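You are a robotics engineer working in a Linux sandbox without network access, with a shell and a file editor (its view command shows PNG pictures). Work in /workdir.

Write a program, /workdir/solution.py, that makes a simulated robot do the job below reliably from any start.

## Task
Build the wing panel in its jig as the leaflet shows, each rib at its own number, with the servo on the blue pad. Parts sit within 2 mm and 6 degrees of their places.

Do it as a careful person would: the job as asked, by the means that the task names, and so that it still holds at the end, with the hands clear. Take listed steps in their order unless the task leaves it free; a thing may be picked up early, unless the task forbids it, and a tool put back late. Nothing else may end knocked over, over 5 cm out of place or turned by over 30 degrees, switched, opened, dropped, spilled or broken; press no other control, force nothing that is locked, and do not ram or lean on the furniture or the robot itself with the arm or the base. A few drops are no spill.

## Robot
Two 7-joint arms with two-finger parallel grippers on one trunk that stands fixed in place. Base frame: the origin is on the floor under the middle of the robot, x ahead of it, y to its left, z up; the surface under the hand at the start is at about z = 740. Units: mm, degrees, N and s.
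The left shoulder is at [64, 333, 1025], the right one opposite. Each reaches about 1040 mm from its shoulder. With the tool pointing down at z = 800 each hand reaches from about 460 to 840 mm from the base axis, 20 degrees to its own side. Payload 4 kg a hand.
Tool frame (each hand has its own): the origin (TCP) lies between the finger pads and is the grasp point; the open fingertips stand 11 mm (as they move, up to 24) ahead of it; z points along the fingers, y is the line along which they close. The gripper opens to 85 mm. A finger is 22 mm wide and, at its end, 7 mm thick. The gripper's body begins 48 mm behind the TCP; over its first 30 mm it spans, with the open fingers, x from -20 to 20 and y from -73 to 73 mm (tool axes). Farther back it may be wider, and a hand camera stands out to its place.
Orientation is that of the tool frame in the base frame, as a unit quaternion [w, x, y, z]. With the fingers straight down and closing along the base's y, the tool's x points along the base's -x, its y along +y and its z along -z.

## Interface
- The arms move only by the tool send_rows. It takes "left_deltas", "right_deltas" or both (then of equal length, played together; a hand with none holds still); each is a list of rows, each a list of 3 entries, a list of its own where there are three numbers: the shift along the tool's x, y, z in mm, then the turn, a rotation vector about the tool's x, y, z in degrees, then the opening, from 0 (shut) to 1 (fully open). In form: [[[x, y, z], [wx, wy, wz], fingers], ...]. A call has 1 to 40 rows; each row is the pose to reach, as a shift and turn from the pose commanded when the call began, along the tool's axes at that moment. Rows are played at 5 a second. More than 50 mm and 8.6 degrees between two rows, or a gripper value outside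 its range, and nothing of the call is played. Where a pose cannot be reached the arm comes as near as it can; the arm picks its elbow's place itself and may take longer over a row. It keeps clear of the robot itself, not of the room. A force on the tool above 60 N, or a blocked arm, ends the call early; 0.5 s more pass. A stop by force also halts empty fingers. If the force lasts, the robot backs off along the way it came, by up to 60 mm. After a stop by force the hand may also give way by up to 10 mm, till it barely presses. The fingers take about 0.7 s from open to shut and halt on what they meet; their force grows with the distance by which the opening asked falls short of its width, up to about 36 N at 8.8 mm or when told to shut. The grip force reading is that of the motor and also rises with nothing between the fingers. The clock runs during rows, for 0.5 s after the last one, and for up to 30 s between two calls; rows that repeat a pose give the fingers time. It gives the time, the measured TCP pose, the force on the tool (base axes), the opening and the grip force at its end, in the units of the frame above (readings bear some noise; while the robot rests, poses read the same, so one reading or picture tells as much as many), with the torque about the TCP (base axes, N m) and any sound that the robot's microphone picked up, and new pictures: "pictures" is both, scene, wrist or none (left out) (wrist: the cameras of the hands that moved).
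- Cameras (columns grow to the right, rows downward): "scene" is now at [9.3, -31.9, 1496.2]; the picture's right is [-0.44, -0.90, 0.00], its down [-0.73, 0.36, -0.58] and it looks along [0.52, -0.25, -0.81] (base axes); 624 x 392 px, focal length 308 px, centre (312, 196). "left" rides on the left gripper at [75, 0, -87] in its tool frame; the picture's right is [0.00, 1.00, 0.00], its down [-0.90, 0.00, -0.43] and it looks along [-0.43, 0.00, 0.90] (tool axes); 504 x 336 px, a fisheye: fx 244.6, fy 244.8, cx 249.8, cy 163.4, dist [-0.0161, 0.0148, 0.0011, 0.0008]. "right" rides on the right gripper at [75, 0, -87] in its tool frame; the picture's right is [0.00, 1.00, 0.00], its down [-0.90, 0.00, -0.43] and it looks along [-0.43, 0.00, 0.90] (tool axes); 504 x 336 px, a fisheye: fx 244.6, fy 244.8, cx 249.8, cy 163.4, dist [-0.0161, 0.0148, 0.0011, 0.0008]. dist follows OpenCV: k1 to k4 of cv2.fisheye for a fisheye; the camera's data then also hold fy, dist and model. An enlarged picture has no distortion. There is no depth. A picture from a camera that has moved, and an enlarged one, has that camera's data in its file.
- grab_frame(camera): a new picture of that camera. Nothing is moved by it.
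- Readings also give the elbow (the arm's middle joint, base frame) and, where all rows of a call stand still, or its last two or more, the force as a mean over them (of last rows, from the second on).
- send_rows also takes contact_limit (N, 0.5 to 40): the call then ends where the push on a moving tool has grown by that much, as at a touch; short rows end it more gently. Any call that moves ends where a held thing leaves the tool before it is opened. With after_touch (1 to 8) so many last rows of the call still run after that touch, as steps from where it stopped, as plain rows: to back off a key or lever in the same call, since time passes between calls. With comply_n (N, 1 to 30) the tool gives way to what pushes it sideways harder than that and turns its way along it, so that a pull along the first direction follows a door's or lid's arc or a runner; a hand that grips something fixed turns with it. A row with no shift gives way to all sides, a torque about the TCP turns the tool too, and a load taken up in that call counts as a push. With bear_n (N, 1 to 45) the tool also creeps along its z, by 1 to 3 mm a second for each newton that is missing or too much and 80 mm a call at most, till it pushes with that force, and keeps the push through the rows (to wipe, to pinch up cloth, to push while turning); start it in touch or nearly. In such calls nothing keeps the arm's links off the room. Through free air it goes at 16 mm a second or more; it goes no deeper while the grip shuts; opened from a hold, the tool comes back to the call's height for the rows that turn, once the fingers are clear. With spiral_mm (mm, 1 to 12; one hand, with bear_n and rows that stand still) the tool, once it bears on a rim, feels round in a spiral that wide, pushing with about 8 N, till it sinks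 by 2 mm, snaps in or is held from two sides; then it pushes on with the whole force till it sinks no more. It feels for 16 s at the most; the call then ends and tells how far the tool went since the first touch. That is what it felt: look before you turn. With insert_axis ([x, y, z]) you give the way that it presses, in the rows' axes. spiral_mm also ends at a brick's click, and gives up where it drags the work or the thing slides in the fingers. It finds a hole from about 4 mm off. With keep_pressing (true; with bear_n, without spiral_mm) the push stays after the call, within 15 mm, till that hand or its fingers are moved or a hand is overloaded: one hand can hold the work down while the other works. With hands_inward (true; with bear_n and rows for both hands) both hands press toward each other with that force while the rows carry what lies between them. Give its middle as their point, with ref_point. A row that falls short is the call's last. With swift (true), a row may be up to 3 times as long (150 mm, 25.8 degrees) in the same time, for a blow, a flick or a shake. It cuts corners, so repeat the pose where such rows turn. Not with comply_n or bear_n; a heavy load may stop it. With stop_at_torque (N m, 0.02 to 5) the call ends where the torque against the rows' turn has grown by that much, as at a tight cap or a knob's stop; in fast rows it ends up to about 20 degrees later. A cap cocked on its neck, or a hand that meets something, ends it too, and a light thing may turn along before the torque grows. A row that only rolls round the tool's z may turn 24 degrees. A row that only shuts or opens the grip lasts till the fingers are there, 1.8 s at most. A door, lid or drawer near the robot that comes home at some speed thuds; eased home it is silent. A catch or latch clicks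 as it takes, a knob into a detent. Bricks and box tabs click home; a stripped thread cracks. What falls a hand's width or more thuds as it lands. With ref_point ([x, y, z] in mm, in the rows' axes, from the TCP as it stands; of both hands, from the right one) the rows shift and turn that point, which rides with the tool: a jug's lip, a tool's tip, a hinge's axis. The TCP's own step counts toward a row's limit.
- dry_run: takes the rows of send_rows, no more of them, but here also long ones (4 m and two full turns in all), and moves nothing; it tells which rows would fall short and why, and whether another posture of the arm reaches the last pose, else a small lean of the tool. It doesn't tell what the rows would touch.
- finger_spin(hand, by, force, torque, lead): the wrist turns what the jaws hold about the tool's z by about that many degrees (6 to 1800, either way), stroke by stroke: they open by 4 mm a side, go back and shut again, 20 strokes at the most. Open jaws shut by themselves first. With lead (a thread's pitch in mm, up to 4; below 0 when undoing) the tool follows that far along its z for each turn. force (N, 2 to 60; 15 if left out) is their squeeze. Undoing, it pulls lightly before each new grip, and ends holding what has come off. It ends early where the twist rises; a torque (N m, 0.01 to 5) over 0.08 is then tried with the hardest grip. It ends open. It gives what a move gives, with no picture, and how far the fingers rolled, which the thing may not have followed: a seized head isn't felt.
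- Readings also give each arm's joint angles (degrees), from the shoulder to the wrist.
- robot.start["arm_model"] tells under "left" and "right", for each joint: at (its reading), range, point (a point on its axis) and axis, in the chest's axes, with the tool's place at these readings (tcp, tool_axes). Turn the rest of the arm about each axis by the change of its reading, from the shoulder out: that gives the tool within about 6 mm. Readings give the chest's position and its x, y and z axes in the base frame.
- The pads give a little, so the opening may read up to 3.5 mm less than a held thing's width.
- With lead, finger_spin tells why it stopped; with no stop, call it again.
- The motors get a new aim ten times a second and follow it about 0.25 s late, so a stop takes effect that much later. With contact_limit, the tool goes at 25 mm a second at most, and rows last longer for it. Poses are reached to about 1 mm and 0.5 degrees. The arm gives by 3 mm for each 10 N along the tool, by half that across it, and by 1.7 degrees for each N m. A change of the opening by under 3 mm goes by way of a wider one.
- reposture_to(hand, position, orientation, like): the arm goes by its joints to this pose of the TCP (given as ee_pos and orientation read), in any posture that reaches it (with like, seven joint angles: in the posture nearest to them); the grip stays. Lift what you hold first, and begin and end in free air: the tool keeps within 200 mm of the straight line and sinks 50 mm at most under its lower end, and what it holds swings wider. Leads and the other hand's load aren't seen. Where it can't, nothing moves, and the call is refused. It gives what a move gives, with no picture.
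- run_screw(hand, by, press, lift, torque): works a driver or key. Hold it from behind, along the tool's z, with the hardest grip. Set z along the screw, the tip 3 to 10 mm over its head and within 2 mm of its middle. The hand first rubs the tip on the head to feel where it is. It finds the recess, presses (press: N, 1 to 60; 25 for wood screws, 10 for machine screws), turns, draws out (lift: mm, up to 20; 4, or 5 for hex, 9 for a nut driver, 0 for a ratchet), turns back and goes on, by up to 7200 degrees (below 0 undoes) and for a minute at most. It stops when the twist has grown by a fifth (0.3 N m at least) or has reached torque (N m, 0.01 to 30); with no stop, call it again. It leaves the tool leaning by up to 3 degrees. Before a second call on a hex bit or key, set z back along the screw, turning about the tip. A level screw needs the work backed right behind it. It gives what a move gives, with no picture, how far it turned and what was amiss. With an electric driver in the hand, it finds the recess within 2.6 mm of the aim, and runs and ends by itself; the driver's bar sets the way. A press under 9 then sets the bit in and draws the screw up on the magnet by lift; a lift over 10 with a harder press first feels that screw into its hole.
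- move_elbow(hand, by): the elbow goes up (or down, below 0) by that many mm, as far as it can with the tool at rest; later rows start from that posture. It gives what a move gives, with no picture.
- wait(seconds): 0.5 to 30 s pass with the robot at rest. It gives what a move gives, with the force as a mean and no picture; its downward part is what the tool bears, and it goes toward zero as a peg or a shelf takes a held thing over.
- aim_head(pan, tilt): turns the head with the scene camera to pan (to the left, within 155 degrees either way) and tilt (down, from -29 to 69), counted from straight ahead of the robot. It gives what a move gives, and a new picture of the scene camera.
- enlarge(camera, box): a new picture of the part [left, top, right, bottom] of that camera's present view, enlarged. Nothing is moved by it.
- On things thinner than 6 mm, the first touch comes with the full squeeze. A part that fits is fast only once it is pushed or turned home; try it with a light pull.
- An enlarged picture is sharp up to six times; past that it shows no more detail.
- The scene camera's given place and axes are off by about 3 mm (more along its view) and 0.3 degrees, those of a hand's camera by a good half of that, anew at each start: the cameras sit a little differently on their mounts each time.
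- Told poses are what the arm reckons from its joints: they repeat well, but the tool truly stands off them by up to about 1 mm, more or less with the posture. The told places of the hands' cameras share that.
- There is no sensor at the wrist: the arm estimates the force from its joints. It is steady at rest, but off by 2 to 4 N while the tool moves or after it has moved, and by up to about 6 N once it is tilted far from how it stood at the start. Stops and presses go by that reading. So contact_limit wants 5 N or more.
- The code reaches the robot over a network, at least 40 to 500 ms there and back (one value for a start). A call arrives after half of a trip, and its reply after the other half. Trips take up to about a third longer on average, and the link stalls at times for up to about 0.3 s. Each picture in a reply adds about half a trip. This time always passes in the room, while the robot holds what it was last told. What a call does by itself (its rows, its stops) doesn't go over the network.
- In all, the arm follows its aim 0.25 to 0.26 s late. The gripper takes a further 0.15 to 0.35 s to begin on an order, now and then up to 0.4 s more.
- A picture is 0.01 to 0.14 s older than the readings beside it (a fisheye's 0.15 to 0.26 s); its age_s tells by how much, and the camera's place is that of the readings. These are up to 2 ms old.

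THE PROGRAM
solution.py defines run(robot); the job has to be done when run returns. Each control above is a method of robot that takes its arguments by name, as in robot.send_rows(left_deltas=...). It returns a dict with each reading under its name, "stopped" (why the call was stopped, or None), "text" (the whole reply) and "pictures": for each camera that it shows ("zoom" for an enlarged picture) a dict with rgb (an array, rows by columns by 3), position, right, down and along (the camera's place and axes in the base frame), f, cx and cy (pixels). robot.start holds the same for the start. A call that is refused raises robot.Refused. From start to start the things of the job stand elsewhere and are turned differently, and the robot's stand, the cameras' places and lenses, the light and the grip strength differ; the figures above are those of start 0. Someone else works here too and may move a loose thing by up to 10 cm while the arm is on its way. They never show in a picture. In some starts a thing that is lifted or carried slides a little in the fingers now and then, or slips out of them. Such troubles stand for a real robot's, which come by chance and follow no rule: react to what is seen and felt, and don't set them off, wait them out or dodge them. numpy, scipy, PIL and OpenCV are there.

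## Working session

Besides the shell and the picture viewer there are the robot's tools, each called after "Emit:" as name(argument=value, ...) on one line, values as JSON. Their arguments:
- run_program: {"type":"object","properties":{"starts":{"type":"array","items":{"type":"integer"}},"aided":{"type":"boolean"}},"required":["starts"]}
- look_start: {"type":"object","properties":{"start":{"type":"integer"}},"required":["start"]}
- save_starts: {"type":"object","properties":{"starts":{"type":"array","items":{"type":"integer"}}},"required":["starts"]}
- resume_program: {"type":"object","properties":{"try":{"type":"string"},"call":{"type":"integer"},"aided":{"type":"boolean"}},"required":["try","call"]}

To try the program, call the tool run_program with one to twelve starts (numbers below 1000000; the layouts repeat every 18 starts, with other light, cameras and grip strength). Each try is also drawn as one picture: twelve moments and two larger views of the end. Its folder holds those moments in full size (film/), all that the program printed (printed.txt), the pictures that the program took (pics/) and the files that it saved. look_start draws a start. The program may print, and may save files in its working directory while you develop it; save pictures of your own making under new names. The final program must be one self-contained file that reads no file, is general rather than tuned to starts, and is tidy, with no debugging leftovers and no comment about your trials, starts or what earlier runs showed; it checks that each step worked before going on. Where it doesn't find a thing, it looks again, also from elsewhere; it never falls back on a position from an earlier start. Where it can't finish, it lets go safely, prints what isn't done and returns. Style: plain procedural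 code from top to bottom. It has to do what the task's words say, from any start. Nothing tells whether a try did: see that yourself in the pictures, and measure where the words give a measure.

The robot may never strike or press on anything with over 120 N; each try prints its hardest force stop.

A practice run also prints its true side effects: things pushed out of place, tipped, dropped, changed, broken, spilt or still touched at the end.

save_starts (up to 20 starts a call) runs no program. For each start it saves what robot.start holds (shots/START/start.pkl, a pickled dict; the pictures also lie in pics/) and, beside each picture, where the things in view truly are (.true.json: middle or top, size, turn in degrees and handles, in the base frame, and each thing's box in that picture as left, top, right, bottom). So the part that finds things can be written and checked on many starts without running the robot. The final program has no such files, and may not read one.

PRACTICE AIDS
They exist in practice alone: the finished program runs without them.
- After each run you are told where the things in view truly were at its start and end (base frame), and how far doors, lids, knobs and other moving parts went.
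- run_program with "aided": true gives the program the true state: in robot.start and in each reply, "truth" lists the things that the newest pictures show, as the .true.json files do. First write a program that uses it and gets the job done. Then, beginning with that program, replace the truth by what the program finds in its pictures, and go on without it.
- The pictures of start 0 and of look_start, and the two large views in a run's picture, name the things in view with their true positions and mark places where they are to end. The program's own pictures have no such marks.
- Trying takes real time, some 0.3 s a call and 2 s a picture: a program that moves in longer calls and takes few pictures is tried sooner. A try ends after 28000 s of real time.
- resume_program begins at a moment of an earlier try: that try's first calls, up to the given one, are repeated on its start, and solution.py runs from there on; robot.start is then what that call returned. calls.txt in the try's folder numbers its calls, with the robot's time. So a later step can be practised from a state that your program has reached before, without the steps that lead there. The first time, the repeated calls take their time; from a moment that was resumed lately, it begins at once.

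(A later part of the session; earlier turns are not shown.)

```bash
cd /workdir; cat src/g_search.py
```

```text
# ---------------------------------------------------------------- colours
# A tone is log(red / green), log(blue / green) and the log of the brightness, all three
# counted from the green mat. Each material has a line of tones between its shade and its light.

TONES = dict(mat=[(-0.05, -0.02, -0.6), (0.07, 0.02, 0.4)],
             grey=[(0.37, 0.13, 0.35), (0.39, 0.11, 1.3)],
             walnut=[(0.72, -0.35, -0.8), (0.58, 0.02, 0.4)],
             red=[(1.3, -0.15, -0.6), (1.0, 0.04, 0.45)],
             balsa=[(0.5, -0.2, 0.3), (0.45, -0.03, 1.1)],
             ply=[(0.6, -0.02, 0.25), (0.61, -0.27, -0.55), (0.52, -0.18, 0.3), (0.5, -0.14, 0.9)],
             spruce=[(0.57, -0.45, 0.2), (0.52, -0.28, 0.95)],
             carbon=[(0.34, 0.15, -0.9), (0.35, 0.15, 0.1)],
             blue=[(-0.5, 0.35, -0.7), (-0.3, 0.55, 0.9)])
TONE_SPREAD = dict(red=(0.17, 0.1, 0.2), blue=(0.3, 0.15, 0.3), walnut=(0.07, 0.1, 0.2), mat=(0.09, 0.06, 0.2))


def tones(view):
    if 'tones' not in view:
        red, green, blue = np.moveaxis(np.log(cv2.GaussianBlur(view['image'], (0, 0), 0.6) + 4), -1, 0)
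        tone = np.stack([red - green, blue - green, (red + green + blue) / 3], -1)
        mat = tone[(tone[..., 0] < -0.18) & (tone[..., 1] < -0.1) & (tone[..., 2] > 3.3)]
        view['tones'] = tone - np.median(mat, 0) if len(mat) > 1500 else None
    return view['tones']


def tone_distance(tone, colour):
    scale = np.array(TONE_SPREAD.get(colour, (0.055, 0.07, 0.2)))
    line = np.array(TONES[colour]) / scale
    distances = []
    for start, way in zip(line, np.diff(line, axis=0)):
        offsets = tone / scale - start
        distances.append(length(offsets - np.clip(offsets @ way / (way @ way), 0, 1)[..., None] * way))
    return np.min(distances, 0)


def looks_like(tone, colour):
    distance = tone_distance(tone, colour)
    return (distance < 2.6) & (distance < tone_distance(tone, 'mat')) & (distance < tone_distance(tone, 'grey'))


def colour_share(part, pose, views, others):
    """How much of the part's middle, where it shows, has the part's colour."""
    points, found = apply(pose, part['core']), []
    for view in views:
        pixels = project(view, points)
        shown = in_picture(view, pixels) & ~hidden(view['pose'][:3, 3], points, view['hands'] + others, 0.5)
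        if tones(view) is not None:
            found += list(looks_like(sample(tones(view), pixels[shown]), part['colour']))
    return np.mean(found) if found else 0.6


# ---------------------------------------------------------------- searching

def blind_spots(view, things):
    """The pixels that show one of the things."""
    mask = np.zeros(view['image'].shape[:2], np.uint8)
    for thing in things:
        for solid in thing.get('masks', thing['solids']):
            size = solid['high'] - solid['low']
            axis = np.argmax(size)
            count = int(size[axis] / 25) + 1
            steps = (CORNERS + np.arange(count)[:, None, None] * np.eye(3)[axis]) / np.insert([1, 1], axis, count)
            pieces = apply(thing['pose'] @ solid['pose'], solid['low'] + steps * size)
            ahead = ((pieces - view['pose'][:3, 3]) @ view['pose'][:3, 2]).min(1) > 0
            for piece in project(view, pieces[ahead]):
                cv2.fillConvexPoly(mask, cv2.convexHull(piece.astype(np.int32)), 1)
    return cv2.dilate(mask, np.ones((5, 5), np.uint8))


def coloured_points(cell, part, views, middle):
    """Points around middle (jig axes) that show the part's colour from several sides
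    and belong to nothing known."""
    steps = np.arange(-260, 260, 2.0)
    points = np.stack(np.meshgrid(middle[0] + steps, middle[1] + steps, np.arange(TABLE + 2, 48, 2.5)), -1).reshape(-1, 3)
    points = points[(points[:, 2] > ground_height(points) + 1) & (ground_height(points) > -100) & (points[:, 0] < 340)]
    points = apply(cell['jig']['pose'], points)
    votes = np.zeros((len(points), 2))
    for view in views[::-1]:
        if tones(view) is None or view['dist'] is None:
            continue
        seeing = blind_spots(view, placed(cell, [part]) + view['hands']) == 0
        like = (looks_like(tones(view), part['colour']) & (seeing | (part['colour'] == 'blue'))).astype(np.float32)
        pixels = project(view, points)
        shown = in_picture(view, pixels) & (length(points - view['pose'][:3, 3]) < 450)
        found = sample(np.dstack([cv2.dilate(like, np.ones((2, 2))), seeing]).astype(np.float32), pixels + 0.5)
        votes += shown[:, None] * np.c_[found[:, 0] > 0.4, (found[:, 0] <= 0.4) & (found[:, 1] > 0.9)]
        keep = votes[:, 1] <= 1 + votes[:, 0] / 2
        points, votes = points[keep], votes[keep]
    return points[(votes[:, 0] >= 2) & (votes[:, 0] >= 3 * votes[:, 1])]


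def line_guesses(part, points):
    """Poses that lay the part's length along rows of the points, the fullest row first."""
    span, radius = part['size'][0], max(3.0, part['size'][1:].max() / 3)
    points = points[RANDOM.permutation(len(points))[:4000]]
    guesses = []
    while len(guesses) < 3 and len(points) > 15:
        first, second = points[RANDOM.integers(len(points), size=(2, 20000))]
        gaps = length(second - first)
        pairs = np.nonzero((gaps > 0.3 * span) & (gaps < span) & (np.abs(second - first)[:, 2] < 0.5 * gaps))[0]
        best, row = 0, None
        for pair in pairs[:700]:
            offsets = points - (first[pair] + second[pair]) / 2
            along = offsets @ unit(second[pair] - first[pair])
            near = (np.sum(offsets ** 2, 1) - along ** 2 < radius ** 2) & (np.abs(along) < span - gaps[pair] / 2)
            score = len(np.unique(along[near] // 8)) * 8 / span + 0.05 * np.log(near.sum())
            if score > best:
                best, row = score, near
        if best < 0.55:
            break
        middle = points[row].mean(0)
        way = np.linalg.svd(points[row] - middle, full_matrices=False)[2][0]
        ends = np.percentile((points[row] - middle) @ way, [1, 99])
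        slack = max(0, span - np.ptp(ends)) / 2
        for slide in (-slack, 0, slack) if slack > 12 else [0]:
            guesses.append(line_pose(middle + (ends.mean() + slide) * way, way))
        offsets = (points - middle - np.outer((points - middle) @ way, way)) * (1, 1, 0.3)
        points = points[(length(offsets) > 1.5 * radius) | (np.abs((points - middle) @ way) > span / 2 + 10)]
    return guesses


def blob_guesses(cell, points):
    """Upright poses at the thickest cluster of points that is not the pad."""
    local = apply(inverse(cell['jig']['pose'] @ PAD), points)
    points = points[np.any(np.abs(local) > (24, 18, 99), 1) | (local[:, 2] > 6)]
    points = points[RANDOM.permutation(len(points))[:1500]]
    if len(points) < 20:
        return []
    near = length(points[:, None] - points) < 16
    return [shift(points[near[np.argmax(near.sum(1))]].mean(0) - 2 * UP)]


def attitudes(part, pose):
    """The ways in which the part may lie along the line of a pose."""
    if part['kind'] == 'servo':
        return [pose @ yaw(angle) for angle in range(0, 180, 20)]
    ends = END_FOR_END if part['kind'] in ('rib', 'edge') else END_FOR_END[:1]
    angles = dict(top=(0, 45), edge=(0, 90, 180, 270)).get(part['kind'], (0, 45, 90, 180, 270, 315))
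    return [level_line(pose) @ end @ roll(angle) for end in ends for angle in angles]


def resting(cell, part, pose):
    """The pose near this one in which the part would lie still on the ground or on the rests."""
    jig = cell['jig']
    local = inverse(jig['pose']) @ pose
    heading, face = shift(local[:3, 3]) @ yaw(bearing(local[:3, 0])), roll(90 * np.round(roll_of(local) / 90))
    points, slopes = apply(heading @ face, part['edges'][:, 0]), np.linspace(-0.2, 0.2, 401)
    lifts = np.max(ground_height(points, jig['floors']) - points[:, 2] - slopes[:, None] * part['edges'][:, 0, 0], 1)
    best = np.argmin(lifts)
    return jig['pose'] @ raised(heading, lifts[best]) @ pitch(-np.degrees(np.arctan(slopes[best]))) @ face


def match(cell, part, guess, views, shifts, rolling=12.0):
    """Fit the part to the views. The score favours a part that lies still and upright."""
    others, rest = placed(cell, [part]), resting(cell, part, guess)
    tipping, turning = np.degrees(np.array(shifts[:0:-1]) / max(part['size'][0] / 2, 25))
    starts = [(guess, spread(shifts, (rolling, tipping, turning), level_line(guess)))]
    if 1 < apart(part, guess, rest) < 3 * shifts[2] + 2:
        starts.append((rest, spread((*shifts[:2], 0.3), (1, 0.15, turning), level_line(rest))))
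    fits = [fit(part, start, doubt, views, others) for start, doubt in starts]
    for found in fits:
        rest = resting(cell, part, found['pose'])
        still = apart(part, found['pose'], rest) < 2.6
        points = apply(inverse(cell['jig']['pose']) @ found['pose'], part['handle'])
        sunk = max(0, np.max(ground_height(points) - points[:, 2]) - 2.5)
        upright = max((found['pose'] @ alike)[2, 2] for alike in part['alike'])
        toppled = (1 - upright) * (0.05 if part['kind'] == 'edge' else 0.02)
        found['colour'] = colour_share(part, found['pose'], views, others)
        score = found['share'] * min(1, found['count'] / 40) - 0.05 * (not still) - 0.03 * sunk - toppled
        found.update(part=part, pose=rest if still else found['pose'],
                     score=score * (0.6 + 0.4 * min(1, found['colour'] / 0.6)))
    return max(fits, key=lambda found: found['score'])


def best_match(cell, candidates, views, shifts):
    return max((match(cell, part, guess, views, shifts) for part, guess in candidates),
               key=lambda found: found['score'], default=dict(score=0.0))


def identify(cell, parts, pose, views):
    """Which of the parts lies along the pose, where along it and which side up."""
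    found = best_match(cell, [(part, guess) for part in parts for guess in attitudes(part, pose)], views, (5, 5, 5))
    reach = int(found['part']['size'][0] / 34)
    slides = [(found['part'], found['pose'] @ shift(12 * step, 0, 0)) for step in range(-reach, reach + 1)]
    pose = best_match(cell, slides, views, (5, 1.5, 1.5))['pose']
    return best_match(cell, [(part, guess) for part in parts for guess in attitudes(part, pose)], views, (3, 2, 2))


def close_views(cell, part, pose):
    """Views and enlargements of the part from both sides."""
    along, views = pose[:3, 0], []
    across = unit(np.cross(along, UP))
    reach, long = min(part['size'][0] / 2, 85) + 12, part['size'][0] == SPAN
    for side in (-1, 1):
        middle = pose[:3, 3] + 112 * long * side * along
        slant = side * (0.5 * across - 0.3 * long * along)
        for view in look(cell, (middle + pose[:3, 3]) / 2, slant[:2], along, 200):
            views += [view, zoom(cell, 'right', view, [middle - reach * along, middle + reach * along])]
    return views


def forget(part):
    if part['pose'] is not None:
        part.update(last=part['pose'], pose=None)


def confirm(cell, part, views, doubt=2.0):
    """Refine the pose of a part where the views show it; forget it where they show that it has gone."""
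    found = match(cell, part, part['pose'], views, (doubt, doubt, doubt), 3.0) if views else dict(count=0)
    if found['count'] < 40:
        return False
    forget(part)
    if found['colour'] > 0.1 and found['share'] + min(found['colour'], 0.4) / 2 > 0.66:
        part['pose'] = found['pose']
    return part['pose'] is not None


def look_round(cell, middle):
    """Views of a place (jig axes) from four sides; parts that have gone from there are forgotten."""
    target, views = apply(cell['jig']['pose'], [*middle, -10]), []
    for slant in ((0.45, 0), (0, 0.45), (-0.35, 0), (0, -0.45)):
        views += look(cell, target, slant, distance=250)
    for part in placed(cell)[1:]:
        if length(part['pose'][:2, 3] - target[:2]) < 170:
            confirm(cell, part, views, 1.2)
    return views


def search_at(cell, part, middle, views):
    """Whether the part shows around a place. Other lost parts that turn up are noted too."""
    best = dict(score=0.0)
    for _ in range(4):
        points = coloured_points(cell, part, views, middle)
        guesses = blob_guesses(cell, points) if part['kind'] == 'servo' else line_guesses(part, points)
        near = [view for view in views if view['dist'] is not None][-5:]
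        rough = best_match(cell, [(part, pose) for guess in guesses for pose in attitudes(part, guess)[::2]],
                           near, (4, 3, 4))
        if rough['score'] < 0.25:
            break
        close = close_views(cell, part, rough['pose'])
        views += close
        lost = [other for other in cell['parts'] if other['pose'] is None and other['colour'] == part['colour']]
        found = identify(cell, lost, rough['pose'], close + near[-2:])
        if found['score'] > 0.58:
            found['part']['pose'] = found['pose']
        if part['pose'] is not None:
            return True
        if found['part'] is part and found['score'] > best['score']:
            best = found
    if best['score'] > 0.47:
        part['pose'] = best['pose']
    return part['pose'] is not None


def search(cell, part):
    """Look for a lost part, first around where it was last and then all over the bench."""
    last = np.clip(apply(inverse(cell['jig']['pose']), part['last'][:3, 3])[:2], (-120, -520), (110, 340))
    places = [(20, y) for y in (-700, -500, -300, -100, 100, 320)] + [(-120, y) for y in (-350, -100, 150)]
    views = []
    for middle in [last] + sorted(places, key=lambda place: length(place - last)):
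        views += look_round(cell, middle)
        if search_at(cell, part, middle, views):
            return True
    return False
```

```bash
cd /workdir; cat src/h_grasp.py
```

```text
# ---------------------------------------------------------------- choosing a grip
# A grip is the pose of the part in the axes of the tool that holds it.

def held_at(grip):
    """How far along the part from its middle the pads are."""
    return apply(inverse(grip), [0, 0, 20])[0]


def goal_for(cell, part, grip, width, obstacles):
    """The pose at its place in which the right hand can set the part down with this grip."""
    if abs(held_at(grip)) > 0.3 * part['size'][0] + 5:
        return None
    goals = []
    for alike in part['alike']:
        goal = cell['jig']['pose'] @ part['place'] @ alike
        tool = goal @ inverse(grip)
        if (tool[2, 2] < -0.75 and abs(tool[2, 1]) < 0.15
                and all(reachable(cell, 'right', raised(tool, z)) for z in (0, 35))
                and min(clearance(cell, tool, width + 3, obstacles)) > 0.3):
            goals.append((abs(wrap(bearing(tool[:3, 0]) - 60)), goal))
    return min(goals, key=lambda goal: goal[0])[1] if goals else None


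def grasp_options(part):
    """Ways to take the part from above, the plainest first."""
    half, bulk = part['size'][0] / 2, part['size'][1:].max()
    best_spot = 68 - half if part['kind'] == 'rib' else 0
    spots = best_spot + np.arange(-20, 21) * (5.0 if part['kind'] == 'rib' else 9.5)
    spots = [0.0] if part['kind'] == 'servo' else spots[np.abs(spots) < half]
    bites = {part['bite'], 4.5 if part['kind'] in ('rib', 'comb') else part['bite']}
    options = []
    for quarter in (0, 90, 180, 270):
        slope = wrap(roll_of(part['pose']) + quarter)
        for lean in {0, round(slope / 2), round(slope)}:
            slack = slope - lean
            if abs(lean) < 48 and abs(slack) < (46 if part['kind'] == 'top' else 28):
                cost = abs(lean) / 10 + abs(slack) * bulk / 150
                options += [(cost + abs(spot - best_spot) / 30 + abs(tilt) / 9 + (part['bite'] - bite) / 2,
                             quarter, slack, spot, heading, tilt, bite)
                            for spot in spots for heading in (0, 180) for bite in bites
                            for tilt in (-30, -20, -10, 0, 8, 16, 24, 34, 46)]
    return sorted(options)


def grasp_poses(part, quarter, slack, spot, heading, tilt, bite):
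    """The tool's pose, the part's pose once the pads have squared it up, the room that it
    takes between them and how much of its lower side they cover."""
    near = part['handle'][np.abs(part['handle'][:, 0] - spot) < 11]
    seen, squared = apply(roll(slack - quarter), near), apply(roll(-quarter), near)
    middle, span = (seen.min(0) + seen.max(0)) / 2, np.ptp(seen[:, 1])
    depth = max(seen[:, 2].min() - (2.5 if part['kind'] == 'edge' else 1.0), seen[:, 2].max() - bite)
    shoulder = min(seen[side * (seen[:, 1] - middle[1]) > span / 2 - 1.5, 2].max() for side in (-1, 1))
    width, frame = np.ptp(squared[:, 1]), part['pose'] @ roll(quarter - slack)
    tool = frame @ shift(spot, middle[1], depth) @ pointing(heading, tilt) @ shift(0, 0, -fingertip(width))
    held = frame @ shift((middle - (squared.min(0) + squared.max(0)) / 2) * (0, 1, 1)) @ roll(-quarter)
    return dict(tool=tool, held=held, width=width, span=span,
                bite=shoulder - depth + 11 * abs(np.sin(np.radians(tilt))))


def plan_grasp(cell, part, more=()):
    """The best way for the right hand to take the part; None if there is no room for the fingers."""
    others = obstacle_points(placed(cell, [part]))
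    around = np.concatenate([others, obstacle_points([part, *more])])
    around = around[length(around - part['pose'][:3, 3]) < part['size'][0] / 2 + 220]
    best = None
    for cost, *option in grasp_options(part):
        if best is not None and cost >= best['cost']:
            break
        grasp = grasp_poses(part, *option)
        if grasp['tool'][2, 2] > -0.6 or not all(
                reachable(cell, 'right', grasp['tool'] @ shift(0, 0, z)) for z in (0, -45)):
            continue
        floor = clearance(cell, grasp['tool'], grasp['width'], around[:0])[1]
        lift = max(0, -floor)
        tool, bite = raised(grasp['tool'], lift), grasp['bite'] - lift
        if bite < 1.7:
            continue
        room, opening = max((min(3.5, clearance(cell, tool, grasp['span'] + spare, around)[0]) + spare / 100,
                             grasp['span'] + spare) for spare in (12, 8, 4.5))
        if room < 0.8:
            continue
        grip = inverse(tool) @ grasp['held']
        cost += max(0, 3 - room) + max(0, 3.5 - bite) + max(0, lift - 3) / 2 + abs(twist(cell, 'right', tool)) / 150
        cost += 15 * (goal_for(cell, part, grip, grasp['width'], others) is None)
        cost += 6 * sum(length(tried[:3, 3] - tool[:3, 3]) + length(turn_of(inverse(tried) @ tool)) < 18
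                        for tried in part['tried'])
        if best is None or cost < best['cost']:
            best = dict(cost=cost, tool=tool, grip=grip, width=grasp['width'], opening=opening, grounded=floor < 0.8)
    return best


# ---------------------------------------------------------------- taking and carrying

def holding(cell, hand):
    return cell[hand]['opening'] == 0 and finger_gap(cell, hand) > 1.2


def let_go(cell, hand, opening, back=45.0):
    set_fingers(cell, hand, opening)
    move(cell, hand, cell[hand]['aim'] @ shift(0, 0, -back), step=15)


def take(cell, hand, grasp):
    """Go in along the fingers from the pose before the grasp and shut them; gives the grip."""
    tool, grounded = grasp['tool'], grasp['grounded']
    move(cell, hand, tool @ shift(0, 0, -24), step=15)
    stopped = creep(cell, hand, raised(tool, -4 * grounded), limit=6 if grounded else 8)
    sunk = (inverse(tool) @ tool_pose(cell, hand))[2, 3]
    if stopped and sunk < -3:
        let_go(cell, hand, grasp['opening'])
        raise Setback('the fingers met something')
    if stopped and grounded:
        move(cell, hand, raised(cell[hand]['aim'], -1.2))
    set_fingers(cell, hand, 0)
    if not max(1.2, grasp['width'] - 3.8) < finger_gap(cell, hand) < grasp['width'] + 1.8:
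        let_go(cell, hand, grasp['opening'])
        raise Setback('the fingers missed it')
    return grasp['grip'] if grounded else shift(0, 0, -sunk) @ grasp['grip']


def pick(cell, part, grasp):
    """Look at the part once more from just above it, and take it with the right hand."""
    part['tried'].append(grasp['tool'])
    travel(cell, 'right', grasp['tool'] @ shift(0, 0, -45), grasp['opening'])
    turns = np.degrees(2 / part['size'][0])
    found = fit(part, part['pose'], spread((1, 1.5, 0.7), (1, turns / 2, 2 * turns), level_line(part['pose'])),
                [snap(cell, 'right')], placed(cell, [part]))
    error = inverse(grasp['tool']) @ found['pose'] @ inverse(part['pose']) @ grasp['tool']
    forget(part)
    if found['count'] > 12 and found['share'] < 0.4:
        raise Setback('it has moved')
    part['grip'] = take(cell, 'right', dict(grasp, tool=grasp['tool'] @ shift(0, error[1, 3], 0)))


def check_hold(cell, part):
    part['last'] = tool_pose(cell, 'right') @ part['grip']
    if not holding(cell, 'right'):
        part['grip'] = None
        raise Setback('it slipped out of the fingers')


def haul(cell, part, pose, step=35.0):
    """Move the held part to a pose."""
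    stopped = move(cell, 'right', pose @ inverse(part['grip']), step=step, load=part['grip'][:3, 3])
    check_hold(cell, part)
    if stopped:
        raise Setback('it did not get through')


def aloft(cell, part, pose):
    """The pose, raised if need be so that the part passes over everything."""
    top = obstacle_points(placed(cell, [part]))[:, 2].max()
    return raised(pose, max(0, top + 12 - apply(pose, part['edges'][:, 0])[:, 2].min()))


def carry(cell, part, pose):
    """Lift the held part, draw it away from the leaflet and take it to above the pose."""
    now = aloft(cell, part, cell['right']['aim'] @ part['grip'])
    haul(cell, part, now, step=12)
    beyond = apply(inverse(cell['jig']['pose']), now[:3, 3])[0] + part['size'][0] / 2 - 205
    if beyond > 0:
        haul(cell, part, shift(-beyond * cell['jig']['pose'][:3, 0]) @ now)
    haul(cell, part, aloft(cell, part, pose))


def measure_held(cell, part, tool, grip, views, unsure):
    """The grip of a tool on the part, refined from views."""
    pose = tool @ grip
    axes = np.c_[pose[:3, 0], tool[:3, 1], np.cross(pose[:3, 0], tool[:3, 1])]
    sliding, tipping = unsure * (2 if part['size'][0] == SPAN else 1), np.degrees(3 * unsure / part['size'][0])
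    for scale in (1, 9):
        doubt = scale * spread((sliding, 0.7, unsure), (0.6, tipping, 0.35), axes)
        found = fit(part, pose, doubt, views, placed(cell, [part]), pivot=apply(tool, [0, 0, 18]), tries=150)
        if found['count'] < 25:
            return grip
        if found['share'] > 0.5:
            return inverse(tool) @ found['pose']
    raise Setback('it does not show in the fingers')


# ---------------------------------------------------------------- gripping anew

def level_quarter(line, grip):
    """The quarter turns of a part about the line that bring the tool holding it nearest to upright."""
    return min((0, 90, 180, 270), key=lambda angle: (line @ roll(angle) @ inverse(grip))[2, 2])


def spare_places(cell, part):
    """Poses (jig axes) where the held part can be laid: on its rests, or on free and level ground."""
    back = inverse(cell['jig']['pose'])
    now, quarter = back @ part['last'], level_quarter(np.eye(4), part['grip'])
    others = cKDTree(apply(back, obstacle_points(placed(cell, [part])[1:] or [cell['jig']]))[:, :2])
    taken = cKDTree(apply(back, obstacle_points(placed(cell, [part])))[:, :2])
    if quarter == 0 and part['kind'] in ('rib', 'comb') and others.query(core_of(part, part['rack'])[:, :2])[0].min() > 12:
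        yield part['rack']
    spots = [(np.hypot(x - now[0, 3], y - now[1, 3]) + abs(wrap(angle - bearing(now[:3, 0]))) + abs(y) / 3, x, y, angle)
             for x in range(-120, 130, 20) for y in range(-700, 420, 12) for angle in (0, 90, 180, 270)]
    for _, x, y, angle in sorted(spots):
        pose = shift(x, y, 0) @ yaw(angle) @ roll(quarter)
        points = apply(pose, part['edges'][::3, 0])
        ground = ground_height(np.concatenate([points + (8, 8, 0), points - (8, 8, 0)]))
        if (np.ptp(ground) == 0 and ground[0] in (MAT, TABLE) and points[:, 0].max() < 215
                and taken.query(points[:, :2])[0].min() > 22):
            yield raised(pose, ground[0] - points[:, 2].min())


def put_aside(cell, part):
    """Lay the held part down where it is easy to take again."""
    check_hold(cell, part)
    obstacles, opening = obstacle_points(placed(cell, [part])), finger_gap(cell, 'right') + 8
    for place in spare_places(cell, part):
        pose = cell['jig']['pose'] @ place
        tool = pose @ inverse(part['grip'])
        if (all(reachable(cell, 'right', raised(tool, z)) for z in (0, 70))
                and clearance(cell, tool, opening, obstacles)[0] > 2):
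            carry(cell, part, pose)
            haul(cell, part, raised(pose, 14), step=15)
            creep(cell, 'right', raised(tool, -6), limit=6)
            part.update(pose=pose, grip=None)
            let_go(cell, 'right', opening)
            return
    raise Setback('there is no room to lay it down')


def lay_down(cell, hand):
    """Let whatever the hand holds down till it touches, and release it there."""
    creep(cell, hand, raised(cell[hand]['aim'], BENCH + 15 - cell[hand]['aim'][2, 3]), limit=6)
    let_go(cell, hand, finger_gap(cell, hand) + 10)


def plan_turnover(cell, part):
    """Where the right hand offers the part, by how much it lies over there, and how the
    left hand holds one end of it."""
    half = part['size'][0] / 2
    for end in sorted((-1, 1), key=lambda end: end * held_at(part['grip'])):
        stub = part['handle'][end * part['handle'][:, 0] > half - 18]
        tips = np.r_[end * (half - 18), (stub.min(0) + stub.max(0))[1:] / 2]
        hold = shift(tips) @ yaw(90 - 90 * end) @ pitch(-90) @ shift(0, 0, -fingertip(5))
        for x, y in ((20, 215), (20, 130), (-40, 215), (80, 130), (20, 300), (20, 40)):
            line = cell['jig']['pose'] @ shift(x, y, 0) @ yaw(90 * end) @ pitch(-30 * end)
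            quarter = level_quarter(line, part['grip'])
            offered = raised(aloft(cell, part, line @ roll(quarter)), 25)
            poses = dict(right=offered @ inverse(part['grip']), left=offered @ hold @ yaw(end * quarter))
            if half - end * held_at(part['grip']) > 50 and all(
                    reachable(cell, hand, pose @ shift(0, 0, z)) for hand, pose in poses.items() for z in (0, -50)):
                return offered, end * quarter, hold, np.ptp(stub[:, 1])
    raise Setback('the left hand cannot reach it')


def turn_over(cell, part):
    """Pass a part that lies on its side or back to the left hand, which rolls it upright,
    and take it again."""
    offered, angle, hold, width = plan_turnover(cell, part)
    carry(cell, part, offered)
    move(cell, 'left', offered @ hold @ yaw(angle) @ shift(0, 0, -50), opening=width + 26)
    views = [snap(cell, 'left'), snap(cell, 'right')]
    part['grip'] = measure_held(cell, part, tool_pose(cell, 'right'), part['grip'], views, 2.0)
    joint = cell['reply']['left_joint angles'][6]
    first, last = min(((last - angle + whole, last) for last in (0, 180, -180) for whole in (0, 360, -360)),
                      key=lambda rolls: np.abs(np.add(rolls, joint)).max() + abs(rolls[1]) / 20)
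    roll_hand(cell, 'left', first)
    check_hold(cell, part)
    hold = hold @ yaw(last)
    grip = take(cell, 'left', dict(tool=part['last'] @ hold, grip=inverse(hold), width=width,
                                   opening=width + 26, grounded=False))
    part['grip'] = None
    let_go(cell, 'right', finger_gap(cell, 'right') + 14, back=60)
    roll_hand(cell, 'left', last - first)
    for _ in range(3):
        tool, views = tool_pose(cell, 'left'), [snap(cell, 'left'), snap(cell, 'right')]
        if not holding(cell, 'left'):
            raise Setback('it slipped out of the left hand')
        part['pose'] = tool @ measure_held(cell, part, tool, grip, views, 2.0)
        grasp = plan_grasp(cell, part, [dict(body('hand', gripper(tool, width + 20)['solids']), pose=tool)])
        if grasp is None:
            break
        try:
            pick(cell, part, grasp)
        except Setback:
            continue
        let_go(cell, 'left', width + 20, back=60)
        park_left(cell)
        return
    raise Setback('the right hand could not take it back')
```

```bash
cd /workdir; cat src/i_seat.py src/k_run.py; cat dev/build.py; ls dev; cat dev/tail*.py
```

```text
# ---------------------------------------------------------------- setting a part in the jig

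ENTRY = dict(comb=7.0, edge=6.0, rib=13.0, servo=19.0, top=5.5)
RETRIES = [(0, 0), (0, 0), (0.35, 0.4), (-0.35, -0.4), (0.35, -0.5), (-0.35, 0.5)]


def nearest_goal(cell, part, pose):
    goals = [cell['jig']['pose'] @ part['place'] @ alike for alike in part['alike']]
    return min(goals, key=lambda goal: length(turn_of(inverse(goal) @ pose)))


def heights(cell, part, pose):
    """How far the points along the middle of the part are above their seat."""
    return (core_of(part, pose) - core_of(part, nearest_goal(cell, part, pose)))[:, 2]


def seated(cell, part):
    pose = part['pose']
    if pose is None:
        return False
    goal = nearest_goal(cell, part, pose)
    askew = part['size'][0] < SPAN and length(turn_of(inverse(goal) @ pose)) > 5
    return (length(pose[:3, 3] - goal[:3, 3]) < 1.6 and apart(part, pose, goal) < 3
            and heights(cell, part, pose).max() < 1.6 and not askew)


def watch(cell, part):
    """Bring the left hand's camera to where it sees the part's place from the side."""
    jig = cell['jig']['pose']
    x, y, _ = part['place'][:3, 3]
    if part['size'][0] == SPAN:
        sides = (max(x - 190, -150), x - 125, min(x + 130, 145), x - 60)
        poses = [jig @ camera_at([side, 270, 210], -90, 50) for side in sides]
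    else:
        poses = [jig @ camera_at([30, max(250, y + 260), 200], -90, 65)]
    move(cell, 'left', next((pose for pose in poses if reachable(cell, 'left', pose)), poses[-1]), opening=85)
    view = snap(cell, 'left')
    found = fit_jig(cell, view, spread(3, 0.4))
    if found['share'] > 0.45:
        correction, tool = jig @ inverse(found['pose']), tool_pose(cell, 'left')
        cell['left']['mount'] = inverse(tool) @ correction @ tool @ cell['left']['mount']
        view['pose'] = correction @ view['pose']
    cell['watch'] = view


def both_views(cell, part, pose):
    """The right hand's view, and the left hand's enlargement of the part and what is under it."""
    points = apply(pose, part['edges'][:, 0])
    points = np.concatenate([points + (0, 0, 8), points - (0, 0, 35), points + (12, 12, 0), points - (12, 12, 0)])
    return [anchor(cell, snap(cell, 'right')), anchor(cell, zoom(cell, 'left', cell['watch'], points))]


def measure_in_right(cell, part, unsure):
    """Refine the grip of the right hand; gives the pose of the part."""
    check_hold(cell, part)
    tool = tool_pose(cell, 'right')
    part['grip'] = measure_held(cell, part, tool, part['grip'], both_views(cell, part, part['last']), unsure)
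    return tool @ part['grip']


def lower(cell, part, goal):
    """Line the held part up above its seat and let it down till it bears; whether it is home.
    A rib keeps a little behind its place until its nose has passed the leading edge.
    The front stringer is not pressed, since the ribs would tip about the dark comb."""
    along, entry = cell['jig']['pose'][:3, 0] * (part['kind'] == 'rib'), ENTRY[part['kind']]
    deepest = 0.0 if part['name'] == 'front stringer' else -6.0
    for _ in range(3):
        haul(cell, part, shift(0.5 * along) @ raised(goal, entry + 3), step=10)
        before = part['grip']
        measure_in_right(cell, part, 0.8)
        if apart(part, part['grip'], before) < 0.6:
            break
    path = [shift(np.interp(z, (6.5, 8.5), (-0.15, 0.5)) * along + z * UP) @ goal @ inverse(part['grip'])
            for z in np.linspace(entry + 1.5, deepest, int((entry - deepest) / 1.4) + 2)]
    follow(cell, 'right', path, contact_limit=10)
    above = heights(cell, part, measure_in_right(cell, part, 1.0))
    return above.min() < 0.7 and above.max() < 2.4


def seat(cell, part):
    """Carry the held part to its place, set it in and let go; whether the grip allowed that."""
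    obstacles, width = obstacle_points(placed(cell, [part])), finger_gap(cell, 'right')
    goal = goal_for(cell, part, part['grip'], width, obstacles)
    if goal is None:
        return False
    carry(cell, part, raised(goal, ENTRY[part['kind']] + 8))
    watch(cell, part)
    measure_in_right(cell, part, 2.0)
    for x, y in RETRIES:
        if goal_for(cell, part, part['grip'], width - 2, obstacles) is None:
            return False
        if lower(cell, part, shift(cell['jig']['pose'][:3, :3] @ (x, y, 0)) @ goal):
            break
        haul(cell, part, raised(part['last'], ENTRY[part['kind']]), step=5)
    else:
        raise Setback('it does not go in')
    part.update(pose=tool_pose(cell, 'right') @ part['grip'], grip=None)
    let_go(cell, 'right', width + 4.5, back=50)
    confirm(cell, part, both_views(cell, part, part['pose']), 1.0)
    return True

# ---------------------------------------------------------------- what is in the way

def overlap(part, pose, other):
    """Where along the part, at this pose, another one crosses it, and how far above it."""
    offsets = core_of(other)[:, None] - core_of(part, pose)
    crossing = length(offsets[..., :2]) < 4
    return part['core'][crossing.any(0), 0], offsets[crossing][:, 2].mean() if crossing.any() else 0.0


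def way_out(cell, part, other):
    """How far the part has to slide along itself to come out from under another one;
    infinite if the other one has to go first."""
    spots, above = overlap(part, part['pose'], other)
    if above < 1.5:
        return 0.0
    loose = length(part['pose'][:3, 3] - nearest_goal(cell, part, part['pose'])[:3, 3]) > 15
    ends = [end for end in (-1, 1) if loose and (above > 8 or seated(cell, other)) and np.all(end * spots > 60)]
    return -ends[0] * (part['size'][0] / 2 - np.abs(spots).min() + 25) if ends else np.inf


def uppermost(cell, part):
    """The part itself if it can be lifted, or else the top one of those that lie on it."""
    for _ in cell['parts']:
        covers = [other for other in placed(cell, [part])[1:] if np.isinf(way_out(cell, part, other))]
        part = covers[-1] if covers else part
    return part


def intruder(cell, part):
    """A later part that lies across this one's place."""
    later = cell['parts'][[other is part for other in cell['parts']].index(True) + 1:]
    goal = cell['jig']['pose'] @ part['place']
    return next((other for other in later if other['pose'] is not None and len(overlap(part, goal, other)[0])), None)


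def neighbour(cell, part):
    """The nearest part that could be in the way of the fingers."""
    own = cKDTree(core_of(part))
    gaps = [(own.query(core_of(other))[0].min() + 15 * seated(cell, other), other)
            for other in placed(cell, [part])[1:]]
    return min(gaps + [(40, None)], key=lambda pair: pair[0])[1]


# ---------------------------------------------------------------- the job

TRIES = 10


def make_cell(robot):
    parts = make_parts()
    cell = dict(robot=robot, reply=robot.start, jig=make_jig(parts), parts=parts)
    for hand in ('left', 'right'):
        shoulder = np.add(robot.start['arm_model'][hand]['point'][1], robot.start['chest position'])
        cell[hand] = dict(aim=told_pose(robot.start, hand), opening=85.0, shoulder=shoulder, mount=np.eye(4))
    return cell


def survey(cell):
    """See which parts are on their rests; the others count as lost."""
    jig, views = cell['jig']['pose'], []
    for x, y, slant in ((10, 320, (0, 0.4)), (10, 320, (0, -0.3)), (20, -320, (0, 0.3)), (20, -320, (0, -0.4))):
        views += look(cell, apply(jig, [x, y, 0]), slant, jig[:3, 0])
    for part in cell['parts']:
        part['last'] = part['pose'] = jig @ part['rack']
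    for part in cell['parts']:
        if (part['kind'] == 'servo' or not confirm(cell, part, views, 1.0)
                or length(part['pose'][:3, 3] - part['last'][:3, 3]) > 3.5):
            part['pose'] = None


def inspect(cell):
    """Look the jig and the wing over; what has shifted is measured anew or counts as lost."""
    jig, before = cell['jig'], cell['jig']['pose']
    park_left(cell)
    if not all(view['anchored'] for view in look(cell, apply(before, [50, 0, 0]), (0.2, 0), distance=300)):
        riding = [part for part in cell['parts'] if seated(cell, part)]
        if find_jig(cell):
            moved = inverse(before) @ jig['pose']
            jig['pose'] = before @ shift(*moved[:2, 3], 0) @ yaw(bearing(moved[:3, 0]))
        for part in riding:
            part['pose'] = jig['pose'] @ inverse(before) @ part['pose']
    look_round(cell, (30, 0))


def locate(cell, part):
    """Make sure that the part is still where it was, and measure it from two sides."""
    pose = part['pose']
    across = unit(np.cross(pose[:3, 0], UP))[:2]
    views = [view for side in (-0.35, 0.35) for view in look(cell, pose[:3, 3], side * across, pose[:3, 0], 190)]
    if not confirm(cell, part, views):
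        forget(part)
        raise Setback('it has moved')


def fetch(cell, part):
    """Take the part, or else what has to be moved before it; gives the one that is now held."""
    first = uppermost(cell, intruder(cell, part) or part)
    for _ in range(2):
        if first is not part:
            locate(cell, first)
        grasp = plan_grasp(cell, first)
        if grasp is not None:
            slide = max((way_out(cell, first, other) for other in placed(cell, [first])[1:]), key=abs, default=0)
            pick(cell, first, grasp)
            if 0 < abs(slide) < np.inf:
                haul(cell, first, raised(first['last'], 1.5) @ shift(slide, 0, 0), step=5)
            return first
        first = uppermost(cell, neighbour(cell, first) or first)
    forget(part)
    raise Setback('there is no room for the fingers')


def advance(cell, part):
    """Set the part in its place, or else do what has to come before that."""
    park_left(cell)
    locate(cell, part)
    if seated(cell, part):
        return
    held = fetch(cell, part)
    if held is part and min((part['grip'] @ alike)[2, 2] for alike in part['alike']) > -0.5:
        turn_over(cell, part)
    if held is not part or not seat(cell, part):
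        park_left(cell)
        put_aside(cell, held)


def free_hands(cell):
    """Lay down whatever the hands still hold."""
    if holding(cell, 'left'):
        lay_down(cell, 'left')
    park_left(cell)
    for part in cell['parts']:
        if part['grip'] is not None:
            try:
                put_aside(cell, part)
            except Setback:
                part['grip'] = None
    if holding(cell, 'right'):
        lay_down(cell, 'right')


def build(cell):
    """Find what is lost and work on the first part that is not in its place, until a last
    look shows them all there or a part has had its tries."""
    tries, vain_searches, inspected = Counter(), Counter(), False
    while True:
        lost = next((part for part in cell['parts'] if part['pose'] is None and vain_searches[part['name']] < 2), None)
        part = next((part for part in cell['parts'] if not seated(cell, part)), None)
        if lost is not None:
            vain_searches[lost['name']] += not search(cell, lost)
        elif part is None and not inspected:
            inspect(cell)
            inspected = True
        elif part is None or part['pose'] is None or tries[part['name']] == TRIES:
            return
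        else:
            tries[part['name']] += 1
            inspected = False
            try:
                advance(cell, part)
            except (Setback, cell['robot'].Refused) as trouble:
                print(f"{part['name']}: {trouble}")
                free_hands(cell)
                inspect(cell)


def run(robot):
    cell = make_cell(robot)
    park_left(cell)
    if not find_jig(cell) or not calibrate(cell):
        print('Not done: the jig was not found, so nothing is built.')
        return
    survey(cell)
    build(cell)
    park_left(cell)
    travel(cell, 'right', cell['jig']['pose'] @ shift(-40, -150, 220) @ pointing(0), opening=85)
    missing = [part['name'] for part in cell['parts'] if not seated(cell, part)]
    print('Not done, out of place: ' + ', '.join(missing) if missing else 'The wing panel is built.')
import sys, glob
parts=[open(f).read() for f in sorted(glob.glob('/workdir/src/[a-z]_*.py'))]
text=parts[0].rstrip('\n')+'\n'
for p in parts[1:]: text+='\n\n'+p.strip('\n')+'\n'
for f in sys.argv[1:]: text+='\n\n'+open('/workdir/dev/'+f+'.py').read()
open('/workdir/solution.py','w').write(text)
print(len(text.split('\n')),'lines')
ba.pkl
ba.py
build.py
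lg.sh
lib0.py
mont.py
off.py
show.py
sub.py
t1.py
t2.py
t_conf.py
t_end.py
t_lay.py
t_mech.py
t_srch.py
tail.py
tip.py
tools.py
# ---- development logging
import pickle as _pk, time as _time
np.set_printoptions(precision=2, suppress=True, linewidth=200)
_S = dict(n=0, cell=None, f=None)
def log(*a):
    if _S['f'] is None: _S['f'] = open('log.txt', 'w')
    t = _S['cell']['reply']['time_s'] if _S['cell'] else 0
    _S['f'].write('%6.1f ' % t + ' '.join(str(x) for x in a) + '\n'); _S['f'].flush()
def _rel(cell, pose):
    j = cell['jig']['pose']
    p = pose if j is None else inverse(j) @ pose
    return p
def _diff(A, B):
    D = inverse(B) @ A; return np.r_[A[:3, 3] - B[:3, 3], B[:3, :3] @ turn_of(D)]
_play = play
def play(cell, hand, path, **options):
    _S['cell'] = cell
    s = _play(cell, hand, path, **options); r = cell['reply']
    p = _rel(cell, path[-1]); sw, hd = swing_and_heading(p)
    extra = [l[:160] for l in r['text'].split('\n') if 'sound' in l or 'short by' in l or 'heard' in l]
    log('   .', hand[0], len(path), np.round(p[:3, 3], 1), 'h%.0f s%.0f' % (hd, length(sw)), 'res', np.round(_diff(tool_pose(cell, hand), path[-1]), 1), 'F', r[hand + '_force'], 'gap', r[hand + '_finger_gap'], (s or '')[11:70], *extra)
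    return s
_hand_view = hand_view
def hand_view(cell, hand, picture):
    _S['cell'] = cell
    v = _hand_view(cell, hand, picture); _S['n'] += 1; v['id'] = _S['n']
    state = {k: x for k, x in cell['reply'].items() if k not in ('pictures', 'text', 'arm_model')}
    _pk.dump(dict(picture, state=state, hand=hand, fixed=v['pose'], jig=cell['jig']['pose'], poses={p['name']: p['pose'] for p in cell['parts']}), open('v%03d.pkl' % _S['n'], 'wb'))
    log('   view', _S['n'], hand, 'zoom' if v['dist'] is None else '')
    return v
def _J(cell, pose):
    if pose is None: return None
    p = inverse(cell['jig']['pose']) @ pose; l = level_line(p)
    return '%s y%.1f p%.1f r%.0f' % (np.round(p[:3, 3], 1), bearing(p[:3, 0]), np.degrees(np.arcsin(p[2, 0])), turn_of(inverse(l) @ p)[0])
def _err(cell, part, pose):
    return np.round(_diff(pose, nearest_goal(cell, part, pose)), 2)
def _wrap(name, after=None, before=None):
    f = globals()[name]
    def g(*a, **k):
        if before: before(*a, **k)
        try: r = f(*a, **k)
        except Setback as e:
            if not getattr(e, 'logged', 0): log('SETBACK in', name, e); e.logged = 1
            raise
        if after: after(r, *a, **k)
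        return r
    globals()[name] = g
_lastfit = {}; _lastmatch = {}
_wrap('fit', lambda r, *a, **k: _lastfit.update(r))
_wrap('match', lambda r, *a, **k: _lastmatch.update(r))
_wrap('anchor', lambda r, *a: log('   anchor %.2f %d' % (_lastfit['share'], _lastfit['count'])) if _lastfit['share'] < 0.6 else None)
_wrap('confirm', lambda r, cell, part, *a, **k: log('  confirm', part['name'], r, '%.2f/%.2f %d' % (_lastmatch['share'], _lastmatch['colour'], _lastmatch['count']), _J(cell, part['pose']), 'S' * int(seated(cell, part))))
_wrap('identify', lambda r, cell, parts, pose, *a: log('  identify', _J(cell, pose), '->', r['part']['name'], '%.2f %.2f/%.2f' % (r['score'], r['share'], r['colour']), _J(cell, r.get('pose'))))
_wrap('search', lambda r, cell, part, *a: log('SEARCHED', part['name'], r, _J(cell, part['pose'])), lambda cell, part, *a: log('SEARCH', part['name'], _J(cell, part['last'])))
_wrap('plan_grasp', lambda r, cell, part, *a, **k: log('  grasp', part['name'], r and ('cost %.1f open %.1f w %.1f' % (r['cost'], r['opening'], r['width']), bool(r['grounded']), np.round(apply(inverse(r['grip']), [0, 0, 24]), 1), 'h%.0f s%.0f' % (swing_and_heading(r['tool'])[1], length(swing_and_heading(r['tool'])[0])))))
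_wrap('measure_held', lambda r, cell, part, tool, grip, *a: log('  held', '%.2f %d' % (_lastfit['share'], _lastfit['count']), 'err', _err(cell, part, tool @ r), 'tip', np.round(apply(inverse(r), [0, 0, 24]), 1), 'chg %.1f' % apart(part, r, grip)))
_wrap('lower', lambda r, cell, part, *a: log(' LOWER', part['name'], r))
for _n in ('take', 'pick', 'haul', 'check_hold', 'fetch', 'locate'): _wrap(_n)
_wrap('put_aside', lambda r, cell, part: log('PUTASIDE', part['name'], _J(cell, part['pose'])))
_wrap('turn_over', lambda r, cell, part: log('TURNED', part['name']), lambda cell, part: log('TURN', part['name']))
_wrap('lay_down', None, lambda cell, hand: log('LAYDOWN', hand))
_wrap('inspect', lambda r, cell: log('INSPECTED unseated', [p['name'] for p in cell['parts'] if not seated(cell, p)][:3], 'lost', [p['name'] for p in cell['parts'] if p['pose'] is None]), lambda cell: log('INSPECT'))
_wrap('seat', lambda r, cell, part: log(' SEAT', part['name'], r, part['pose'] is not None and _err(cell, part, part['pose']), seated(cell, part)))
_wrap('advance', None, lambda cell, part: log('=====', part['name']))
_wrap('find_jig', lambda r, cell: log('FINDJIG', r, cell['jig']['pose'] is not None and cell['jig']['pose'][:3, 3]))
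_wrap('calibrate', lambda r, cell: log('JIG', cell['jig']['pose'][:3, 3], turn_of(cell['jig']['pose']), 'mount', apply(cell['right']['mount'], CAMERA) - CAMERA))
```

```bash
cd /workdir; ls runs | tail -14; cat dev/lg.sh; cat dev/off.py; cat dev/show.py; grep -n "SETBACK\|=====" runs/015_start26/log.txt | sed -n 1,80p
```

```text
014_start6
014_start7
015_start14
015_start19
015_start22
015_start25
015_start26
015_start28
015_start29
015_start3
015_start30
015_start32
015_start35
015_start6
#!/bin/bash
# lg.sh RUN from to [all]
if [ -z "$4" ]; then awk -v a=$2 -v b=$3 '$1>=a && $1<=b' /workdir/runs/$1/log.txt | grep -v -E '^ *[0-9.]+ +(\.|view|anchor) ' | sed -e 's/  */ /g' -e 's/np\.//' | cut -c1-150
else awk -v a=$2 -v b=$3 '$1>=a && $1<=b' /workdir/runs/$1/log.txt | sed -e 's/  */ /g' -e 's/np\.//' -e 's/(right hand): the force on the tool changed by as mu/TOUCH/' | cut -c1-170; fi
import sys, glob, pickle, json, time
sys.path.insert(0,'/workdir/dev')
for f in sorted(glob.glob('/workdir/src/[a-z]_*.py')): exec(compile(open(f).read(), f, 'exec'))
from tools import hstack, vstack
np.set_printoptions(precision=2, suppress=True, linewidth=200)
def lv(f):
    p=pickle.load(open(f+'.pkl','rb')); v=make_view(p,p['state']); v['state']=p['state']; v['name']=f; return v
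def draw(view, items, others=(), scale=2, crop=None):
    im=cv2.resize(view['image'][:,:,::-1].clip(0,255).astype(np.uint8),None,fx=scale,fy=scale,interpolation=cv2.INTER_CUBIC)
    for thing,pose,col in items:
        e,o=visible_edges(view,thing,pose,[t for t in others if t is not thing])
        for (u,v),k in zip(project(view,e[:,0])*scale-.5,o):
            cv2.circle(im,(int(u*16),int(v*16)),16 if k else 10,col if k else (255,255,255),-1,cv2.LINE_AA,4)
    if crop is not None: im=im[int(crop[1]*scale):int(crop[3]*scale),int(crop[0]*scale):int(crop[2]*scale)]
    return im
def draw_hands(view,scale=2):
    im=cv2.resize(view['image'][:,:,::-1].clip(0,255).astype(np.uint8),None,fx=scale,fy=scale,interpolation=cv2.INTER_CUBIC)
    im=np.clip(im*1.6,0,255).astype(np.uint8)
    for h in view['hands']:
        for s in h['solids']:
            P=apply(h['pose'],edge_points(s,1.0)[:,0]); P=P[(P-view['pose'][:3,3])@view['pose'][:3,2]>5]
            for u,v in project(view,P)*scale:
                if 0<u<2000 and 0<v<2000: cv2.circle(im,(int(u),int(v)),1,(0,255,0),-1)
    return im
def ortho(view,T,ur,vr,res,axes=(0,2),w=0,grid=5,lab=10,gain=1.0):
    us=np.arange(ur[0],ur[1],1/res); vs=np.arange(vr[1],vr[0],-1/res)
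    P=np.zeros((len(vs),len(us),3))+w; P[...,axes[0]]=us[None]; P[...,axes[1]]=vs[:,None]
    im=cv2.remap(view['image'],(project(view,apply(T,P))-.5).astype(np.float32),None,cv2.INTER_CUBIC)
    out=np.clip(im[:,:,::-1]*gain,0,255).astype(np.uint8).copy()
    if grid:
        for u in np.arange(np.ceil(ur[0]/grid)*grid,ur[1],grid):
            for v in np.arange(np.ceil(vr[0]/grid)*grid,vr[1],grid):
                cv2.drawMarker(out,(int(round((u-ur[0])*res)),int(round((vr[1]-v)*res))),(255,255,0),cv2.MARKER_CROSS,3,1)
        for u in np.arange(np.ceil(ur[0]/lab)*lab,ur[1],lab): cv2.putText(out,'%d'%u,(int((u-ur[0])*res)-8,11),0,.4,(255,0,0),1)
        for v in np.arange(np.ceil(vr[0]/lab)*lab,vr[1],lab): cv2.putText(out,'%d'%v,(0,int((vr[1]-v)*res)+4),0,.4,(255,0,0),1)
    return out
def grid_save(ims,cols,f='/workdir/v/m.png'):
    cv2.imwrite(f,vstack([hstack(ims[i:i+cols]) for i in range(0,len(ims),cols)]))
def diff(A,B):
    D=inverse(B)@A; return np.r_[A[:3,3]-B[:3,3],B[:3,:3]@turn_of(D)]
def load_view(run,n):
    p=pickle.load(open('/workdir/runs/%s/v%03d.pkl'%(run,n),'rb')); v=make_view(p,p['state']); v['pose']=p['fixed']; v['state']=p['state']; v['jig']=p['jig']; v['poses']=p['poses']; v['hand']=p['hand']; v['id']=n; return v
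def bgr(v,label=None):
    im=v['image'][:,:,::-1].clip(0,255).astype(np.uint8).copy()
    cv2.putText(im,str(label if label is not None else v.get('id','')),(3,14),0,.5,(0,255,255),1); return im
def off_cell(jig=None,poses=None):
    parts=make_parts(); cell=dict(jig=make_jig(parts),parts=parts); cell['jig']['pose']=jig
    for h,sg in(('left',1),('right',-1)): cell[h]=dict(shoulder=np.array([62,334*sg,1025.]),mount=np.eye(4),opening=85.)
    for p in cell['parts']: p['pose']=(poses or {}).get(p['name'])
    return cell
def P(cell,name): return [p for p in cell['parts'] if p['name']==name][0]
exec(open('/workdir/dev/off.py').read())
run,cols=sys.argv[1],int(sys.argv[2]); ns=[]
for a in sys.argv[3:]:
    ns+= list(range(int(a.split('-')[0]),int(a.split('-')[1])+1)) if '-' in a else [int(a)]
grid_save([bgr(load_view(run,n)) for n in ns],cols)
153: 246.8 ===== dark comb
200: 307.4 ===== red comb
243: 359.4 ===== leading edge
290: 414.9 ===== trailing edge
339: 475.4 ===== rib 1
379: 524.7 ===== rib 2
421: 577.5 ===== rib 3
459: 627.7 ===== rib 4
499: 679.4 ===== rib 5
542: 734.3 ===== rib 6
580: 786.8 ===== rib 7
619: 840.8 ===== rib 8
661: 895.7 ===== rib 9
704: 951.4 ===== servo
744:1008.7 ===== carbon spar
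787:1070.8 ===== front stringer
811:1117.7 SETBACK in take the fingers missed it
866:1176.5 ===== front stringer
888:1221.8 SETBACK in take the fingers missed it
942:1285.4 ===== front stringer
964:1326.0 SETBACK in take the fingers missed it
1017:1376.4 ===== front stringer
1040:1423.0 SETBACK in take the fingers missed it
1115:1524.8 ===== front stringer
1148:1584.8 SETBACK in take the fingers missed it
1210:1670.6 ===== front stringer
1232:1717.5 SETBACK in take the fingers missed it
1282:1770.9 ===== front stringer
1305:1817.2 SETBACK in take the fingers missed it
1397:1963.7 ===== dark comb
1417:2007.1 SETBACK in put_aside there is no room to lay it down
1418:2007.1 SETBACK in put_aside there is no room to lay it down
1669:2444.9 ===== leading edge
1676:2463.8 ===== front stringer
1708:2511.5 SETBACK in take the fingers missed it
1814:2696.4 ===== front stringer
1836:2736.4 SETBACK in take the fingers missed it
1898:2819.3 ===== front stringer
1948:2884.9 ===== rear stringer
2027:2975.1 ===== rear stringer
```

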